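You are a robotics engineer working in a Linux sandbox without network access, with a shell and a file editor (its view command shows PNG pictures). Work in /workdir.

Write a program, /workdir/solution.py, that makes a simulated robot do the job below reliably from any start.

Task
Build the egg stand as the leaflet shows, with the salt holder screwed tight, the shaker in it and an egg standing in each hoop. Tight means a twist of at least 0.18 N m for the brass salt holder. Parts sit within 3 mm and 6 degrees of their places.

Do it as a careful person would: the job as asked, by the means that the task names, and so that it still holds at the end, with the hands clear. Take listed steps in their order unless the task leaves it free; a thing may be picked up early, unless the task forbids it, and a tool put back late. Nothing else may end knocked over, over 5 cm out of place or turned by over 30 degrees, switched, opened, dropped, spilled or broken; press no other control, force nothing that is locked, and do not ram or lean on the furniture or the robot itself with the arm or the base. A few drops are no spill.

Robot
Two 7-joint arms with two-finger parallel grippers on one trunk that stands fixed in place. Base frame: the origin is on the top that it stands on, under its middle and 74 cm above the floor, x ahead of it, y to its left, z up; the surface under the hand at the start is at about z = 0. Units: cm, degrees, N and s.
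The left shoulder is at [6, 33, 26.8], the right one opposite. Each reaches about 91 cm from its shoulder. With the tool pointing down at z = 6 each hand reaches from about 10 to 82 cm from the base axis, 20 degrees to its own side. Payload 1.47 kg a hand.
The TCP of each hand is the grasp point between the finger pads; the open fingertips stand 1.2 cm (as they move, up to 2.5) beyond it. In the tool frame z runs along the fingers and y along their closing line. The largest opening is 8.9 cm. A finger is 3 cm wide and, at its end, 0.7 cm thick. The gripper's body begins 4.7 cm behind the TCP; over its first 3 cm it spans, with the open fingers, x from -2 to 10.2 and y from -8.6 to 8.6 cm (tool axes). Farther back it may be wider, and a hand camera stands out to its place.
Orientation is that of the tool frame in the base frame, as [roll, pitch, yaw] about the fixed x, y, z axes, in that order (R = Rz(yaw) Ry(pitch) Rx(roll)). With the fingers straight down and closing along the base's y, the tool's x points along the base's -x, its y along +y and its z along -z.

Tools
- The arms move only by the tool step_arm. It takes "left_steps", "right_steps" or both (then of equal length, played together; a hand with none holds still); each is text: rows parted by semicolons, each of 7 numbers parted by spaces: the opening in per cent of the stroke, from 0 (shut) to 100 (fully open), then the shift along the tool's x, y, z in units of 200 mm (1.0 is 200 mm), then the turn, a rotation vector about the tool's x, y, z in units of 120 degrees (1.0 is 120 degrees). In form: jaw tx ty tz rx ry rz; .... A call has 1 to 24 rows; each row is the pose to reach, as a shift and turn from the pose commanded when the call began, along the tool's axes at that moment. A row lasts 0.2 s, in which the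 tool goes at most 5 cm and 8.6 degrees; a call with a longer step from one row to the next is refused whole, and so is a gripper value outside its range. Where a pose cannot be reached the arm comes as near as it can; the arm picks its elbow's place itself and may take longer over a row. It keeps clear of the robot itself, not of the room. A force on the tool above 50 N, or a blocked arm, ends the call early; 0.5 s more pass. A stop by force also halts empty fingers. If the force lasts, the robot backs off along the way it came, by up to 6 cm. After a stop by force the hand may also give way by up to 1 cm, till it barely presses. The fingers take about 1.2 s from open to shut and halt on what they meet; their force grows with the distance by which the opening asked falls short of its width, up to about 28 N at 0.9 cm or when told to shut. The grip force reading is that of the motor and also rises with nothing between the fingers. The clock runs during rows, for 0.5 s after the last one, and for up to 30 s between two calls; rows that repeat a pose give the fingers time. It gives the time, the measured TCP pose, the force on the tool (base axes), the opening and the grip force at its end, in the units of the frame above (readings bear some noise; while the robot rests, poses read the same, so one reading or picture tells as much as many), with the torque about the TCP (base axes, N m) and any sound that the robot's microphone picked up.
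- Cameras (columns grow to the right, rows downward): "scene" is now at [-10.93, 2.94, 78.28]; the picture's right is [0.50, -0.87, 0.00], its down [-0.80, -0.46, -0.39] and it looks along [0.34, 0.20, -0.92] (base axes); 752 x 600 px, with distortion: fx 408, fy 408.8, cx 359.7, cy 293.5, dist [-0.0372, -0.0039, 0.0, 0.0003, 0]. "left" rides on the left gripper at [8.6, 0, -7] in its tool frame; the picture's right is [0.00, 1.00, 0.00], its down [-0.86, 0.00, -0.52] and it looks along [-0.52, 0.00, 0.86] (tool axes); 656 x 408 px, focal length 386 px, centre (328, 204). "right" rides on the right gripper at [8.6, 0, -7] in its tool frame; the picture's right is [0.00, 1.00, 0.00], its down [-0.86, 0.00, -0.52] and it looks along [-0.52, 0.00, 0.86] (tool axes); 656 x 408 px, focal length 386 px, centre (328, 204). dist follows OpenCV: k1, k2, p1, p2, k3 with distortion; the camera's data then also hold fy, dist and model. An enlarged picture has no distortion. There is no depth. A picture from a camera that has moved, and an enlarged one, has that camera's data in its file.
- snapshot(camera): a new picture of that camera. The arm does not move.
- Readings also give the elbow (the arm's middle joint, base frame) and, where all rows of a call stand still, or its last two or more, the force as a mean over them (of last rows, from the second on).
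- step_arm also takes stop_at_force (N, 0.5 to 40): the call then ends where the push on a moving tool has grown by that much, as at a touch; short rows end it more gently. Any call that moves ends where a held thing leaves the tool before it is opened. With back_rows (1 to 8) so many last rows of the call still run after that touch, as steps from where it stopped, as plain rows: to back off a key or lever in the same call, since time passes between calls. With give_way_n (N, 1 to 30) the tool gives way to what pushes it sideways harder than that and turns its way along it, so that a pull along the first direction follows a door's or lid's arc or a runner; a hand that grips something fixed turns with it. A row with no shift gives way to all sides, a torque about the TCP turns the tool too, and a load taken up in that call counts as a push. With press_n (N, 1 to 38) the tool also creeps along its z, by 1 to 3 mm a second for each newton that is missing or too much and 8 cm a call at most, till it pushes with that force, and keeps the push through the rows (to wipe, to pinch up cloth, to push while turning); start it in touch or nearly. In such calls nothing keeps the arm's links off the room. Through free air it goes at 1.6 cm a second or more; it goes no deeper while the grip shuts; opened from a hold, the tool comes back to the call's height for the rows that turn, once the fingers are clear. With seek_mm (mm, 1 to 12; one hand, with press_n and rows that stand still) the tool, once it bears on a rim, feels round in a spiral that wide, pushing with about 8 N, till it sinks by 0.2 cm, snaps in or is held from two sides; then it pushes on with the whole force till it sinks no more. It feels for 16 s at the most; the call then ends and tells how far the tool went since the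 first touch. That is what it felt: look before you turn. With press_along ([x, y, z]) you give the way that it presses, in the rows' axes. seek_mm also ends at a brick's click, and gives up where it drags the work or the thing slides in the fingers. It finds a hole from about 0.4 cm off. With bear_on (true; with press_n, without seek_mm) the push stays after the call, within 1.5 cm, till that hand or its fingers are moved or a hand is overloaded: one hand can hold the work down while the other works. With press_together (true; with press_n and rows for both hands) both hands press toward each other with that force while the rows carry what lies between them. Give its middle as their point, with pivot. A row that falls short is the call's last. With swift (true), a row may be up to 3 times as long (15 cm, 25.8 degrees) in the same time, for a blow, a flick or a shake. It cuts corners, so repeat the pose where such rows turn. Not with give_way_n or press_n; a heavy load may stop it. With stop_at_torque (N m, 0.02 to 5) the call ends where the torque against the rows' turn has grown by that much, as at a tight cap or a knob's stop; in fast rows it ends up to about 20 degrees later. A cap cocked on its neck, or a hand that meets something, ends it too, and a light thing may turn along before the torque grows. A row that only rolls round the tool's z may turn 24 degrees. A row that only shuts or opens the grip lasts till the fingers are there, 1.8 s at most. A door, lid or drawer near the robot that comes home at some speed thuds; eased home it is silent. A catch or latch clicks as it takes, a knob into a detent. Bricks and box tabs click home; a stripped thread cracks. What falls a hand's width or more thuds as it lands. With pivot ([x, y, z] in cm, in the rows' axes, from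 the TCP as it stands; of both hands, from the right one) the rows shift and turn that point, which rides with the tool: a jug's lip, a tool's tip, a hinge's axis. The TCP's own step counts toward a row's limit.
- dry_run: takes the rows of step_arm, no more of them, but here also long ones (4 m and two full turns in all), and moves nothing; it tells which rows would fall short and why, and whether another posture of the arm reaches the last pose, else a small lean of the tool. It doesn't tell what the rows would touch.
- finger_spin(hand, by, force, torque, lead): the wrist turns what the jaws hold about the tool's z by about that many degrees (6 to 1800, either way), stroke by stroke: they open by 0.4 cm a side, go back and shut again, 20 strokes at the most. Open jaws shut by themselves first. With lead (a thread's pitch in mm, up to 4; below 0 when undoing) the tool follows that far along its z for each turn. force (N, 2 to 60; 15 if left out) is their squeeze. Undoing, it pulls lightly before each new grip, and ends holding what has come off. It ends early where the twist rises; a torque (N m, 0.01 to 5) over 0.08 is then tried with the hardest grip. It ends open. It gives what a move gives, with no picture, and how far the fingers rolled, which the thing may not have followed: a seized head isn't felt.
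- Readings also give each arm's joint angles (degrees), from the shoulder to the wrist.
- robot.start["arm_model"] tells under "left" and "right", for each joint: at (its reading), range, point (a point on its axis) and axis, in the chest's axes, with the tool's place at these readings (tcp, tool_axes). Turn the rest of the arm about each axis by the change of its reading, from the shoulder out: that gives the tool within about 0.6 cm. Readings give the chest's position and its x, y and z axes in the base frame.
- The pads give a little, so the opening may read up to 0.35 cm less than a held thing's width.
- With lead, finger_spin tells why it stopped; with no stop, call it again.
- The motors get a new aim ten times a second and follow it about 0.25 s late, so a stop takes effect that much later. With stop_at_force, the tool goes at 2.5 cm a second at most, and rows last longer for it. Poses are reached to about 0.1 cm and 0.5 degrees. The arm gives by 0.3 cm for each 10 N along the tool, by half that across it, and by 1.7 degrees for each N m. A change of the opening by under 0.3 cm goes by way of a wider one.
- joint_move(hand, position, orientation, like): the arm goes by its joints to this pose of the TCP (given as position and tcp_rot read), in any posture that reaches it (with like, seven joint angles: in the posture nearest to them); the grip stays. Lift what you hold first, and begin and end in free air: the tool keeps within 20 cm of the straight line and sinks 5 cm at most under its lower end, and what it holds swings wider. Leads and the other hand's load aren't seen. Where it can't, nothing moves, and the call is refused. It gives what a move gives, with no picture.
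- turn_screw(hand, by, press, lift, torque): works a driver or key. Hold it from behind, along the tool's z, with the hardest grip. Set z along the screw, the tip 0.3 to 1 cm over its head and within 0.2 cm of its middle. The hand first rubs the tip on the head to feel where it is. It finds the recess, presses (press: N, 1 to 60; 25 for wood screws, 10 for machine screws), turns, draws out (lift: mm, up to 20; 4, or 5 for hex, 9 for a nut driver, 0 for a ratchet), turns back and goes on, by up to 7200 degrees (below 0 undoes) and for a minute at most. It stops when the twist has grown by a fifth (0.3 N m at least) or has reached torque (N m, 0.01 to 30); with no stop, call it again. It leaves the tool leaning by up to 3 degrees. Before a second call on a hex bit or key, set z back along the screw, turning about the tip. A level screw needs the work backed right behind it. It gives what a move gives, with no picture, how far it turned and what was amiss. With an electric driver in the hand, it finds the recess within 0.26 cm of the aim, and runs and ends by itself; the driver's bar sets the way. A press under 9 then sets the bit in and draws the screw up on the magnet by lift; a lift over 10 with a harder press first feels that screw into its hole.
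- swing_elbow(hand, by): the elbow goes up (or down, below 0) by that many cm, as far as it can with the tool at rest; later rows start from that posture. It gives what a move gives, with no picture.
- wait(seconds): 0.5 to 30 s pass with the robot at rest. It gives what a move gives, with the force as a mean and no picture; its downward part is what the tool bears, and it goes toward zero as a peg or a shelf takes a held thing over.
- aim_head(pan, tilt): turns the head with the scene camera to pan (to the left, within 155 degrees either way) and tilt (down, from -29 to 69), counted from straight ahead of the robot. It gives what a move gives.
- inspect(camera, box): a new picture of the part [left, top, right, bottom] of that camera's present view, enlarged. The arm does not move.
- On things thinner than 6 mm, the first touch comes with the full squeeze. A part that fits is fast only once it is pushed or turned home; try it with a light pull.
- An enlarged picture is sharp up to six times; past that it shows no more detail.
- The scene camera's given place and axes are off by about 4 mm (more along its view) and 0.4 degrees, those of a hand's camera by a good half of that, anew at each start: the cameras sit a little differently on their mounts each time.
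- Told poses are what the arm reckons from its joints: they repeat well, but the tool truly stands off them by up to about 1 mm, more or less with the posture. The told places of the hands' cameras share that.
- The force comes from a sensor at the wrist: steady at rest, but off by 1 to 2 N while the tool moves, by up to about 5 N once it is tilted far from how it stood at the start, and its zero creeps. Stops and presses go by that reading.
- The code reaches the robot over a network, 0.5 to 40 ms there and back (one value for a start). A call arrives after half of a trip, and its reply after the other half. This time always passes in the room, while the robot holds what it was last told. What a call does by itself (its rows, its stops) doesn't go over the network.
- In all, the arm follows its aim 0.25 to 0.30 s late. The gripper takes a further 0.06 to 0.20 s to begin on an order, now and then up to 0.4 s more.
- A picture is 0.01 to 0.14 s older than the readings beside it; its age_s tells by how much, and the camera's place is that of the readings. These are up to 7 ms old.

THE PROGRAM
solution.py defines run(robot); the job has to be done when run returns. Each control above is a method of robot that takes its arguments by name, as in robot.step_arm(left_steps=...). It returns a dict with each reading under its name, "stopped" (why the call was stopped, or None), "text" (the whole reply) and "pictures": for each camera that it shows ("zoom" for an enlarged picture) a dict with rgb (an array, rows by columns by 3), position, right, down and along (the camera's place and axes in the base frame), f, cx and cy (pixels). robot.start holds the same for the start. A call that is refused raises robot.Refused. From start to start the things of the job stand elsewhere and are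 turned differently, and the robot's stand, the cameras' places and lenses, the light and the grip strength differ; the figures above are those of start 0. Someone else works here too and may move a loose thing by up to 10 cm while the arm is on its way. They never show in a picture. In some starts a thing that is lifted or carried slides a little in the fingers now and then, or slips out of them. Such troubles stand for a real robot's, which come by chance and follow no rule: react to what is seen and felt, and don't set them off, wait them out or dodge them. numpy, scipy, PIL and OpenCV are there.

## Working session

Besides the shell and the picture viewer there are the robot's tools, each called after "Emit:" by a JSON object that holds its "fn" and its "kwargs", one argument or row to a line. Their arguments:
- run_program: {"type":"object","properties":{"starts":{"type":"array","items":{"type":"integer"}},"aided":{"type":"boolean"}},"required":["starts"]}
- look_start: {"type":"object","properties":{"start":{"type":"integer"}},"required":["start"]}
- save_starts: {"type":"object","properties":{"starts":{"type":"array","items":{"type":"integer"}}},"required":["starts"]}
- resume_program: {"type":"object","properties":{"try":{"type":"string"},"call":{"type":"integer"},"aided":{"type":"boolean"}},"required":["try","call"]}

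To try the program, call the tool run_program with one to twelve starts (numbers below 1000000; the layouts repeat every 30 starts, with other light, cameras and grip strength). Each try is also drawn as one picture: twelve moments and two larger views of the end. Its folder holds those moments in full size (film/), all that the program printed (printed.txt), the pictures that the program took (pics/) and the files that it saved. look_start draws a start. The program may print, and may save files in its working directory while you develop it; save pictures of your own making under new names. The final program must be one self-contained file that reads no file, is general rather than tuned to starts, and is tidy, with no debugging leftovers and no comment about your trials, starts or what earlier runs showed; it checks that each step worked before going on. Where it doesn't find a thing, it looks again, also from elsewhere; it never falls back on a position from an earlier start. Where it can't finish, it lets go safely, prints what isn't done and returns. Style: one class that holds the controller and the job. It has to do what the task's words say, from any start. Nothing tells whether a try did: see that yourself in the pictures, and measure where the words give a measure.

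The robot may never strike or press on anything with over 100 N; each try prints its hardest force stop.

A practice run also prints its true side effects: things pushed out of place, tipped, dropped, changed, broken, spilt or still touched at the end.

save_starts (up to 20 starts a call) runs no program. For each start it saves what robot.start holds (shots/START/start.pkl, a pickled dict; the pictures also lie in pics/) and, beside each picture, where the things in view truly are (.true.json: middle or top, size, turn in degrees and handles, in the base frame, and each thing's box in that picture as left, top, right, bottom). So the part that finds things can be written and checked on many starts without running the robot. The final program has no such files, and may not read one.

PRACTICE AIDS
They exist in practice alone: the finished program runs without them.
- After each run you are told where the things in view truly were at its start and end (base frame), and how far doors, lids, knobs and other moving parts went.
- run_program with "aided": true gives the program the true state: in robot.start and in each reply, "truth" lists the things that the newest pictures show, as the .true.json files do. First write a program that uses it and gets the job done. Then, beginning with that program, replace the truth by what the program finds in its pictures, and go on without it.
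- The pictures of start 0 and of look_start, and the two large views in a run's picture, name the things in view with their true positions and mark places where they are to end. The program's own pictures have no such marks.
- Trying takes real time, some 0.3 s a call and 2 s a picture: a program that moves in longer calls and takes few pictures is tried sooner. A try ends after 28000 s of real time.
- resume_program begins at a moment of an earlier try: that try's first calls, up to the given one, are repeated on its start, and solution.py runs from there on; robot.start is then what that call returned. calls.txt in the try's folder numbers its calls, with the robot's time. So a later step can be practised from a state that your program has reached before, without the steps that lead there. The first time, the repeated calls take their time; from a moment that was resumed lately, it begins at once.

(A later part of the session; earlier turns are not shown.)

Emit:
{"fn": "run_program", "kwargs": {
  "starts": [120,127,130,124,131,137],
  "aided": true
}}

```text
start 120: the program ran to its end; ended at 1550 s after 886 calls; force stops 0; side effects: none; picture: runs/028_start120/film.png
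truly, at the start (base frame, cm): egg stand foot middle [24.3, 9.6, 6.5], turned -88.0 degrees; short brass stem middle [12.3, 9.5, 1.7], turned -12.0 degrees; egg carrier middle [24.4, -9.0, 0.9], turned 178.0 degrees; long black stem middle [6.5, 10.5, 2.3], turned -70.0 degrees; blue salt shaker middle [11.2, -2.1, 3.2], turned -179.0 degrees; boiled egg middle [20.5, 20.8, 2.9], turned 166.0 degrees; boiled egg middle [-1.3, 18.8, 2.9], turned 107.0 degrees; boiled egg middle [10.5, 19.4, 2.9], turned 129.0 degrees; brass salt holder middle [9.8, -12.1, 1.8], turned -61.0 degrees; egg stand leaflet middle [48.7, 18.8, 13.3], turned -91.0 degrees; pulp egg flat middle [22.0, 38.0, 0.9], turned -90.0 degrees
truly, at the end (base frame, cm): egg stand foot middle [24.3, 9.6, 6.5], turned -87.0 degrees; short brass stem middle [24.2, 9.6, 3.9], turned 158.0 degrees; egg carrier middle [24.3, 9.6, 6.5], turned 173.0 degrees; long black stem middle [24.2, 9.6, 9.7], turned -81.0 degrees; blue salt shaker middle [24.3, 9.7, 16.8], turned -162.0 degrees; boiled egg middle [21.9, 15.3, 7.7], turned 58.0 degrees; boiled egg middle [26.6, 3.9, 7.7], turned -24.0 degrees; boiled egg middle [30.4, 8.9, 7.7], turned 67.0 degrees; boiled egg middle [28.0, 14.6, 7.7], turned -165.0 degrees; boiled egg middle [20.5, 4.7, 7.7], turned 95.0 degrees; boiled egg middle [18.3, 17.0, 2.2], turned 79.0 degrees; brass salt holder middle [24.3, 9.6, 13.8], turned -12.0 degrees; peg board middle [16.0, -63.5, 1.0], turned -90.0 degrees; beer tap leaflet middle [51.9, -66.0, 13.3], turned -90.0 degrees
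Setback: the brass stem slipped out of the fingers.
Setback: the holder slipped out of the fingers.
Setback: the egg slipped out of the fingers.
Setback: the egg slipped out of the fingers.
Setback: the egg does not go down.
Setback: the egg does not go down.
Setback: the egg does not go down.
Setback: the egg is not where it was seen.
Setback: the egg can't be taken where it was seen.
Setback: the egg can't be taken where it was seen.
Setback: the egg can't be taken where it was seen.
Setback: the egg is not where it was seen.
Setback: the egg was not to be seen.
Setback: the egg was not to be seen.
Setback: the egg was not to be seen.
Setback: the egg was not to be seen.
Setback: the egg was not to be seen.
Setback: the egg was not to be seen.
Setback: the egg was not to be seen.
Giving up: the egg could not be fitted.
Not fitted: 1 x egg.

start 127: the program ran to its end; ended at 1070 s after 526 calls; force stops 0; side effects: none; picture: runs/028_start127/film.png
truly, at the start (base frame, cm): egg stand foot middle [31.8, 0.0, 6.5], turned 114.0 degrees; short brass stem middle [26.9, 14.5, 1.7], turned 71.0 degrees; egg carrier middle [31.6, -20.0, 0.9], turned -8.0 degrees; blue salt shaker middle [46.0, 4.3, 3.2], turned -62.0 degrees; boiled egg middle [43.5, 20.2, 2.9], turned -33.0 degrees; boiled egg middle [35.7, 34.0, 3.0], turned 4.0 degrees; boiled egg middle [31.3, 48.4, 2.9], turned 86.0 degrees; boiled egg middle [16.4, 32.1, 2.9], turned 33.0 degrees; boiled egg middle [45.7, 43.9, 2.9], turned -91.0 degrees; boiled egg middle [47.8, 31.8, 2.9], turned -76.0 degrees; brass salt holder middle [19.4, 14.9, 1.8], turned -175.0 degrees; yellow scrap tray middle [43.0, -36.0, 1.3], turned -90.0 degrees; pulp egg flat middle [32.1, 33.1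, 0.9], turned -90.0 degrees; beer tap leaflet middle [61.9, -71.0, 13.3], turned -90.0 degrees; egg stand leaflet middle [61.9, 7.0, 13.3], turned -90.0 degrees
truly, at the end (base frame, cm): egg stand foot middle [31.8, 0.0, 6.5], turned 114.0 degrees; short brass stem middle [31.8, -0.1, 3.9], turned 14.0 degrees; egg carrier middle [31.7, 0.0, 6.5], turned 1.0 degrees; long black stem middle [37.4, -2.4, 1.9], turned -75.0 degrees; blue salt shaker middle [46.0, 4.3, 3.2], turned -62.0 degrees; boiled egg middle [43.5, 20.2, 2.9], turned -33.0 degrees; boiled egg middle [35.1, 34.3, 3.0], turned 14.0 degrees; boiled egg middle [31.3, 48.4, 2.9], turned 86.0 degrees; boiled egg middle [16.4, 32.1, 2.9], turned 33.0 degrees; boiled egg middle [45.7, 43.9, 2.9], turned -91.0 degrees; boiled egg middle [47.8, 31.8, 2.9], turned -76.0 degrees; brass salt holder middle [19.4, 14.9, 1.8], turned -175.0 degrees; peg board middle [26.0, -68.5, 1.0], turned -90.0 degrees
Setback: the black stem slipped out of the fingers.
Setback: the black stem is not where it was seen.
Setback: the black stem is not where it was seen.
Setback: the black stem can't be taken where it was seen.
Setback: the black stem is not where it was seen.
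Setback: the black stem can't be taken where it was seen.
Setback: the black stem is not where it was seen.
Setback: the black stem is not where it was seen.
Setback: the black stem is not where it was seen.
Setback: the black stem is not where it was seen.
Setback: the black stem is not where it was seen.
Giving up: the black stem could not be fitted.
Not fitted: 1 x black stem, 1 x holder, 1 x shaker, 6 x egg.

start 130: the program ran to its end; ended at 1194 s after 603 calls; force stops 0; side effects: none; picture: runs/028_start130/film.png
truly, at the start (base frame, cm): egg stand foot middle [40.2, 27.3, 6.5], turned 102.0 degrees; short brass stem middle [23.6, 29.9, 1.7], turned -105.0 degrees; egg carrier middle [39.9, 7.2, 0.9], turned -102.0 degrees; long black stem middle [20.9, 22.1, 2.3], turned 148.0 degrees; blue salt shaker middle [21.9, 15.8, 3.2], turned 114.0 degrees; boiled egg middle [34.0, 41.0, 2.9], turned -98.0 degrees; boiled egg middle [27.6, 23.9, 2.9], turned 46.0 degrees; boiled egg middle [16.4, 33.5, 2.9], turned -145.0 degrees; boiled egg middle [49.0, 53.3, 2.9], turned 179.0 degrees; boiled egg middle [33.7, 67.5, 2.9], turned -46.0 degrees; brass salt holder middle [17.8, 2.9, 1.8], turned 173.0 degrees; beer tap leaflet middle [61.9, -51.0, 13.3], turned -90.0 degrees; pulp egg flat middle [32.0, 53.0, 0.9], turned -90.0 degrees; yellow scrap tray middle [43.0, -16.0, 1.3], turned -90.0 degrees; worn brown seal middle [33.0, -19.0, 0.4], turned -90.0 degrees; peg board middle [26.0, -48.5, 1.0], turned -90.0 degrees
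truly, at the end (base frame, cm): egg stand foot middle [40.2, 27.3, 6.5], turned 102.0 degrees; short brass stem middle [40.2, 27.3, 3.9], turned 113.0 degrees; egg carrier middle [40.2, 27.3, 6.5], turned -30.0 degrees; long black stem middle [40.2, 27.3, 9.7], turned 111.0 degrees; boiled egg middle [34.0, 41.0, 2.9], turned -98.0 degrees; boiled egg middle [27.6, 23.9, 2.9], turned 46.0 degrees; boiled egg middle [16.4, 33.5, 2.9], turned -145.0 degrees; boiled egg middle [49.0, 53.3, 2.9], turned 179.0 degrees; boiled egg middle [33.7, 67.5, 2.9], turned -46.0 degrees; brass salt holder middle [40.2, 27.3, 13.8], turned 76.0 degrees; clear globe middle [23.0, -91.0, 4.6], turned -90.0 degrees
Setback: the brass stem slipped out of the fingers.
Setback: the brass stem is not where it was seen.
Setback: the holder slipped out of the fingers.
Setback: the shaker slipped out of the fingers.
Setback: the shaker was not to be seen.
Setback: the shaker is not where it was seen.
Setback: the shaker was not to be seen.
Setback: the shaker can't be taken where it was seen.
Setback: no hand can look at the place.
Setback: the shaker was not to be seen.
Setback: the shaker can't be taken where it was seen.
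Setback: the shaker was not to be seen.
Setback: the shaker can't be taken where it was seen.
Setback: no hand can look at the place.
Giving up: the shaker could not be fitted.
Not fitted: 1 x shaker, 6 x egg.

start 124: the program ran to its end; ended at 926 s after 455 calls; force stops 0; side effects: none; picture: runs/028_start124/film.png
truly, at the start (base frame, cm): egg stand foot middle [35.1, 17.6, 6.5], turned -157.0 degrees; short brass stem middle [11.4, -1.0, 1.7], turned -161.0 degrees; egg carrier middle [31.4, -2.3, 0.9], turned -87.0 degrees; long black stem middle [15.5, 22.8, 2.3], turned 116.0 degrees; blue salt shaker middle [20.7, 17.2, 3.2], turned -110.0 degrees; boiled egg middle [5.0, 43.0, 2.9], turned 135.0 degrees; boiled egg middle [46.3, 56.6, 2.9], turned -137.0 degrees; boiled egg middle [6.7, 20.1, 2.9], turned 13.0 degrees; boiled egg middle [26.9, 32.1, 2.9], turned -11.0 degrees; boiled egg middle [28.2, 60.2, 2.9], turned 45.0 degrees; brass salt holder middle [17.9, -6.2, 1.8], turned -89.0 degrees; egg stand leaflet middle [56.9, 22.0, 13.3], turned -90.0 degrees; pulp egg flat middle [27.0, 48.0, 0.9], turned -90.0 degrees; yellow scrap tray middle [38.0, -21.0, 1.3], turned -90.0 degrees; worn brown seal middle [28.0, -24.0, 0.4], turned -90.0 degrees
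truly, at the end (base frame, cm): egg stand foot middle [35.1, 17.6, 6.5], turned -157.0 degrees; short brass stem middle [35.1, 17.6, 3.9], turned -172.0 degrees; egg carrier middle [35.1, 17.5, 6.5], turned -37.0 degrees; long black stem middle [43.3, 23.1, 1.1], turned 34.0 degrees; blue salt shaker middle [20.7, 17.2, 3.2], turned -110.0 degrees; boiled egg middle [5.0, 43.0, 2.9], turned 135.0 degrees; boiled egg middle [9.3, 51.4, 2.9], turned -92.0 degrees; boiled egg middle [46.3, 56.6, 2.9], turned -137.0 degrees; boiled egg middle [6.7, 20.1, 2.9], turned 13.0 degrees; boiled egg middle [26.9, 32.1, 2.9], turned -11.0 degrees; boiled egg middle [28.2, 60.2, 2.9], turned 45.0 degrees; brass salt holder middle [17.9, -6.2, 1.8], turned -89.0 degrees; clear globe middle [18.0, -96.0, 4.6], turned -90.0 degrees; peg board middle [21.0, -53.5, 1.0], turned -90.0 degrees
Setback: the black stem slipped out of the fingers.
Setback: the black stem is not where it was seen.
Setback: the black stem is not where it was seen.
Setback: the black stem is not where it was seen.
Setback: the black stem can't be taken where it was seen.
Setback: the black stem is not where it was seen.
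Setback: the black stem is not where it was seen.
Setback: the black stem can't be taken where it was seen.
Setback: the black stem can't be taken where it was seen.
Setback: the black stem is not where it was seen.
Setback: the black stem is not where it was seen.
Giving up: the black stem could not be fitted.
Not fitted: 1 x black stem, 1 x holder, 1 x shaker, 6 x egg.

start 131: the program ran to its end; ended at 786 s after 395 calls; force stops 0; side effects: none; picture: runs/028_start131/film.png
truly, at the start (base frame, cm): egg stand foot middle [38.4, 5.2, 6.5], turned -172.0 degrees; short brass stem middle [14.3, -17.9, 1.7], turned 173.0 degrees; egg carrier middle [38.7, -16.4, 0.9], turned 59.0 degrees; long black stem middle [20.2, -2.2, 2.3], turned 25.0 degrees; blue salt shaker middle [14.1, 4.4, 3.2], turned 147.0 degrees; boiled egg middle [46.9, 41.1, 2.9], turned -27.0 degrees; boiled egg middle [9.1, 15.0, 2.9], turned 34.0 degrees; boiled egg middle [16.5, 20.5, 2.9], turned -81.0 degrees; boiled egg middle [42.1, 21.8, 2.9], turned 76.0 degrees; boiled egg middle [51.5, 32.9, 2.9], turned -133.0 degrees; boiled egg middle [31.7, 21.0, 2.9], turned 69.0 degrees; brass salt holder middle [21.8, 13.1, 1.8], turned 121.0 degrees; egg stand leaflet middle [61.9, 7.0, 13.3], turned -90.0 degrees; pulp egg flat middle [32.0, 33.0, 0.9], turned -90.0 degrees; yellow scrap tray middle [43.0, -36.0, 1.3], turned -90.0 degrees; worn brown seal middle [33.0, -39.0, 0.4], turned -90.0 degrees
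truly, at the end (base frame, cm): egg stand foot middle [38.4, 5.2, 6.5], turned -172.0 degrees; short brass stem middle [38.4, 5.2, 3.9], turned -168.0 degrees; egg carrier middle [38.4, 5.2, 6.6], turned 50.0 degrees; long black stem middle [38.4, 5.3, 9.9], turned 57.0 degrees; blue salt shaker middle [14.1, 4.4, 3.2], turned 147.0 degrees; boiled egg middle [46.9, 41.1, 2.9], turned -27.0 degrees; boiled egg middle [9.1, 15.0, 2.9], turned 34.0 degrees; boiled egg middle [16.5, 20.5, 2.9], turned -81.0 degrees; boiled egg middle [42.1, 21.8, 2.9], turned 76.0 degrees; boiled egg middle [51.5, 32.9, 2.9], turned -133.0 degrees; boiled egg middle [31.7, 21.0, 2.9], turned 69.0 degrees; brass salt holder middle [36.3, 11.1, 6.7], turned 125.0 degrees; peg board middle [26.0, -68.5, 1.0], turned -90.0 degrees
Setback: the fingers did not close on the carrier.
Setback: the holder slipped out of the fingers.
Setback: the holder was not to be seen.
Setback: the holder can't be taken where it was seen.
Setback: the holder was not to be seen.
Setback: the holder was not to be seen.
Setback: the holder can't be taken where it was seen.
Setback: the holder can't be taken where it was seen.
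Setback: the holder was not to be seen.
Setback: the holder was not to be seen.
Setback: the holder was not to be seen.
Setback: the holder can't be taken where it was seen.
Giving up: the holder could not be fitted.
Not fitted: 1 x holder, 1 x shaker, 6 x egg.

start 137: the program ran to its end; ended at 1375 s after 742 calls; force stops 0; side effects: none; picture: runs/028_start137/film.png
truly, at the start (base frame, cm): egg stand foot middle [38.9, 27.8, 6.5], turned 126.0 degrees; short brass stem middle [20.3, 35.7, 1.7], turned -11.0 degrees; egg carrier middle [39.4, 3.7, 0.9], turned 97.0 degrees; long black stem middle [18.3, 6.2, 2.3], turned -9.0 degrees; blue salt shaker middle [16.9, 12.4, 3.2], turned -142.0 degrees; boiled egg middle [7.6, 57.5, 2.9], turned 136.0 degrees; boiled egg middle [44.6, 64.2, 2.9], turned 106.0 degrees; boiled egg middle [15.2, 23.2, 2.9], turned -73.0 degrees; boiled egg middle [47.5, 55.2, 2.9], turned -23.0 degrees; boiled egg middle [46.9, 46.2, 2.9], turned 54.0 degrees; brass salt holder middle [21.7, -5.0, 1.8], turned 4.0 degrees; yellow scrap tray middle [43.0, -16.0, 1.3], turned -90.0 degrees; egg stand leaflet middle [61.9, 27.0, 13.3], turned -90.0 degrees; pulp egg flat middle [32.0, 53.0, 0.9], turned -90.0 degrees; worn brown seal middle [33.0, -19.0, 0.4], turned -90.0 degrees; new red seal middle [25.0, -19.0, 0.4], turned -90.0 degrees
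truly, at the end (base frame, cm): egg stand foot middle [38.8, 27.7, 6.5], turned 126.0 degrees; short brass stem middle [38.8, 27.8, 3.9], turned -97.0 degrees; egg carrier middle [38.8, 27.7, 6.5], turned -173.0 degrees; long black stem middle [38.8, 27.8, 9.7], turned -104.0 degrees; blue salt shaker middle [38.8, 27.7, 16.8], turned -151.0 degrees; boiled egg middle [42.5, 22.8, 7.7], turned -87.0 degrees; boiled egg middle [6.9, 24.3, 2.2], turned 161.0 degrees; boiled egg middle [41.2, 33.5, 7.7], turned -149.0 degrees; boiled egg middle [32.6, 26.9, 7.7], turned 159.0 degrees; boiled egg middle [44.9, 28.5, 7.7], turned -55.0 degrees; boiled egg middle [36.4, 22.1, 7.7], turned -134.0 degrees; brass salt holder middle [38.8, 27.7, 13.8], turned 27.0 degrees; clear globe middle [23.0, -91.0, 4.6], turned -90.0 degrees
pped out of the fingers.
Setback: the stand is not where it was.
Setback: the stand is not where it was.
Setback: the stand is not where it was.
Setback: the stand is not where it was.
Setback: the stand is not where it was.
Setback: the stand is not where it was.
Setback: the stand is not where it was.
Setback: the egg slipped out of the fingers.
Setback: the egg slipped out of the fingers.
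Setback: the egg slipped out of the fingers.
Setback: no hand can look at the place.
Setback: no hand can look at the place.
Setback: no hand can look at the place.
Setback: no hand can look at the place.
Setback: no hand can look at the place.
Setback: no hand can look at the place.
Setback: no hand can look at the place.
Setback: no hand can look at the place.
Setback: no hand can look at the place.
Setback: no hand can look at the place.
Giving up: the egg could not be fitted.
Not fitted: 1 x egg.
```

```bash
cd /workdir && cat src/*.py > solution.py; for s in 120 137; do echo == $s; grep -E "^(LOOK|Setback|STUDY|SIGHT|noted|PICK|NO WAY|Giving|CARRY|[0-9]+ (DRY|REF))" runs/028_start$s/log.txt | sed -E 's/ q \[.*\] cpu [0-9.]+//; s/ +/ /g' | cut -c1-170 > /tmp/l$s.txt; grep -n "DROP\|SHOVE" /tmp/l$s.txt; done
```

```text
== 120
4:LOOK DROP brass stem [27.42 17.3 9.01] forced 1
29:LOOK DROP egg [32.98 3.63 8.98] forced 0
46:LOOK DROP egg [17.05 14.05 9.08] forced 0
== 137
4:LOOK DROP brass stem [31.96 32.51 8.96] forced 0
58:LOOK DROP egg [ 9.98 21.63 8.99] forced 0
74:LOOK DROP egg [46.68 31.78 9.28] forced 1
91:LOOK SHOVE egg [46.1 35.38 2.13] tilt 94.0 err [-0.1 -0.02 -0.07] truetilt 94 to [42.6 41.44] rel 30 tilt 15 axis 68 call 608
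97:LOOK SHOVE egg [45.37 41.98 2.15] tilt 89.1 err [-0.03 -0.02 -0.05] truetilt 90 to [47.18 48.74] rel 120 tilt -15 axis 114 call 632
111:LOOK DROP egg [ 9.06 20.64 9. ] forced 0
118:LOOK SHOVE egg [12.37 23.92 2.22] tilt 93.8 err [-0.03 -0.18 0.02] truetilt 94 to [ 7.42 18.97] rel 180 tilt 45 axis 146 call 712
```

Emit:
{"fn": "run_program", "kwargs": {
  "starts": [340,337]
}}

```text
start 340: the program ran to its end; ended at 733 s after 407 calls; force stops 0; side effects: none; picture: runs/029_start340/film.png
truly, at the start (base frame, cm): egg stand foot middle [40.2, 27.3, 6.5], turned 102.0 degrees; short brass stem middle [23.6, 29.9, 1.7], turned -105.0 degrees; egg carrier middle [39.9, 7.2, 0.9], turned -102.0 degrees; long black stem middle [20.9, 22.1, 2.3], turned 148.0 degrees; blue salt shaker middle [21.9, 15.8, 3.2], turned 114.0 degrees; boiled egg middle [34.0, 41.0, 2.9], turned -98.0 degrees; boiled egg middle [27.6, 23.9, 2.9], turned 46.0 degrees; boiled egg middle [16.4, 33.5, 2.9], turned -145.0 degrees; boiled egg middle [49.0, 53.3, 2.9], turned 179.0 degrees; boiled egg middle [33.7, 67.5, 2.9], turned -46.0 degrees; brass salt holder middle [17.8, 2.9, 1.8], turned 173.0 degrees; yellow scrap tray middle [43.0, -16.0, 1.3], turned -90.0 degrees; pulp egg flat middle [32.0, 53.0, 0.9], turned -90.0 degrees; beer tap leaflet middle [61.9, -51.0, 13.3], turned -90.0 degrees; worn brown seal middle [33.0, -19.0, 0.4], turned -90.0 degrees; egg stand leaflet middle [60.5, 26.8, 13.3], turned -89.0 degrees
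truly, at the end (base frame, cm): egg stand foot middle [40.2, 27.3, 6.5], turned 102.0 degrees; egg carrier middle [40.3, 27.3, 6.5], turned -98.0 degrees; long black stem middle [40.2, 27.3, 9.7], turned -168.0 degrees; blue salt shaker middle [40.2, 27.2, 16.8], turned 58.0 degrees; boiled egg middle [34.5, 24.9, 7.7], turned -92.0 degrees; boiled egg middle [35.4, 31.1, 7.7], turned 34.0 degrees; boiled egg middle [45.1, 23.4, 7.7], turned 161.0 degrees; boiled egg middle [41.1, 33.4, 7.7], turned -58.0 degrees; boiled egg middle [39.4, 21.1, 7.7], turned -8.0 degrees; boiled egg middle [46.0, 29.6, 7.7], turned 49.0 degrees; brass salt holder middle [40.2, 27.3, 13.8], turned -158.0 degrees; clear globe middle [23.0, -91.0, 4.6], turned -90.0 degrees
The egg stand is built.

start 337: the program ran to its end; ended at 744 s after 380 calls; force stops 0; side effects: none; picture: runs/029_start337/film.png
truly, at the start (base frame, cm): egg stand foot middle [31.8, 0.0, 6.5], turned 114.0 degrees; short brass stem middle [26.9, 14.5, 1.7], turned 71.0 degrees; egg carrier middle [31.6, -20.0, 0.9], turned -8.0 degrees; long black stem middle [18.4, -15.8, 2.3], turned -45.0 degrees; blue salt shaker middle [46.0, 4.3, 3.2], turned -62.0 degrees; boiled egg middle [43.5, 20.2, 2.9], turned -33.0 degrees; boiled egg middle [35.7, 34.0, 3.0], turned 4.0 degrees; boiled egg middle [16.4, 32.1, 2.9], turned 33.0 degrees; boiled egg middle [45.7, 43.9, 2.9], turned -91.0 degrees; boiled egg middle [47.8, 31.8, 2.9], turned -76.0 degrees; brass salt holder middle [19.4, 14.9, 1.8], turned -175.0 degrees; yellow scrap tray middle [43.0, -36.0, 1.3], turned -90.0 degrees; worn brown seal middle [33.0, -39.0, 0.4], turned -90.0 degrees; new red seal middle [25.0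, -39.0, 0.4], turned -90.0 degrees; pulp egg flat middle [32.1, 33.1, 0.9], turned -90.0 degrees; beer tap leaflet middle [61.9, -71.0, 13.3], turned -90.0 degrees
truly, at the end (base frame, cm): egg stand foot middle [31.7, -0.1, 6.5], turned 114.0 degrees; short brass stem middle [31.7, 0.0, 3.9], turned 11.0 degrees; egg carrier middle [31.7, -0.1, 6.5], turned 24.0 degrees; long black stem middle [31.7, -0.1, 9.7], turned -43.0 degrees; blue salt shaker middle [31.7, 0.0, 16.8], turned -78.0 degrees; boiled egg middle [26.7, 3.6, 7.7], turned -108.0 degrees; boiled egg middle [37.4, 2.4, 7.7], turned 171.0 degrees; boiled egg middle [31.0, -6.2, 7.7], turned 4.0 degrees; boiled egg middle [32.4, 6.1, 7.7], turned 78.0 degrees; boiled egg middle [26.0, -2.6, 7.7], turned -172.0 degrees; boiled egg middle [36.7, -3.8, 7.7], turned 8.0 degrees; brass salt holder middle [31.7, -0.1, 13.8], turned -122.0 degrees; peg board middle [26.0, -68.5, 1.0], turned -90.0 degrees
The egg stand is built.
```

```bash
cd /workdir; ls; wc -l src/*.py solution.py; cat src/*.py | diff - solution.py && echo same
```

```text
dev
pics
runs
shots
solution.py
src
start0
view
    65 src/a_head.py
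   102 src/b_shapes.py
   206 src/c_vision.py
   307 src/d_detect.py
   317 src/e_motion.py
   279 src/g_job.py
   252 src/h_look.py
   451 src/i_work.py
  1979 solution.py
  3958 total
same
```

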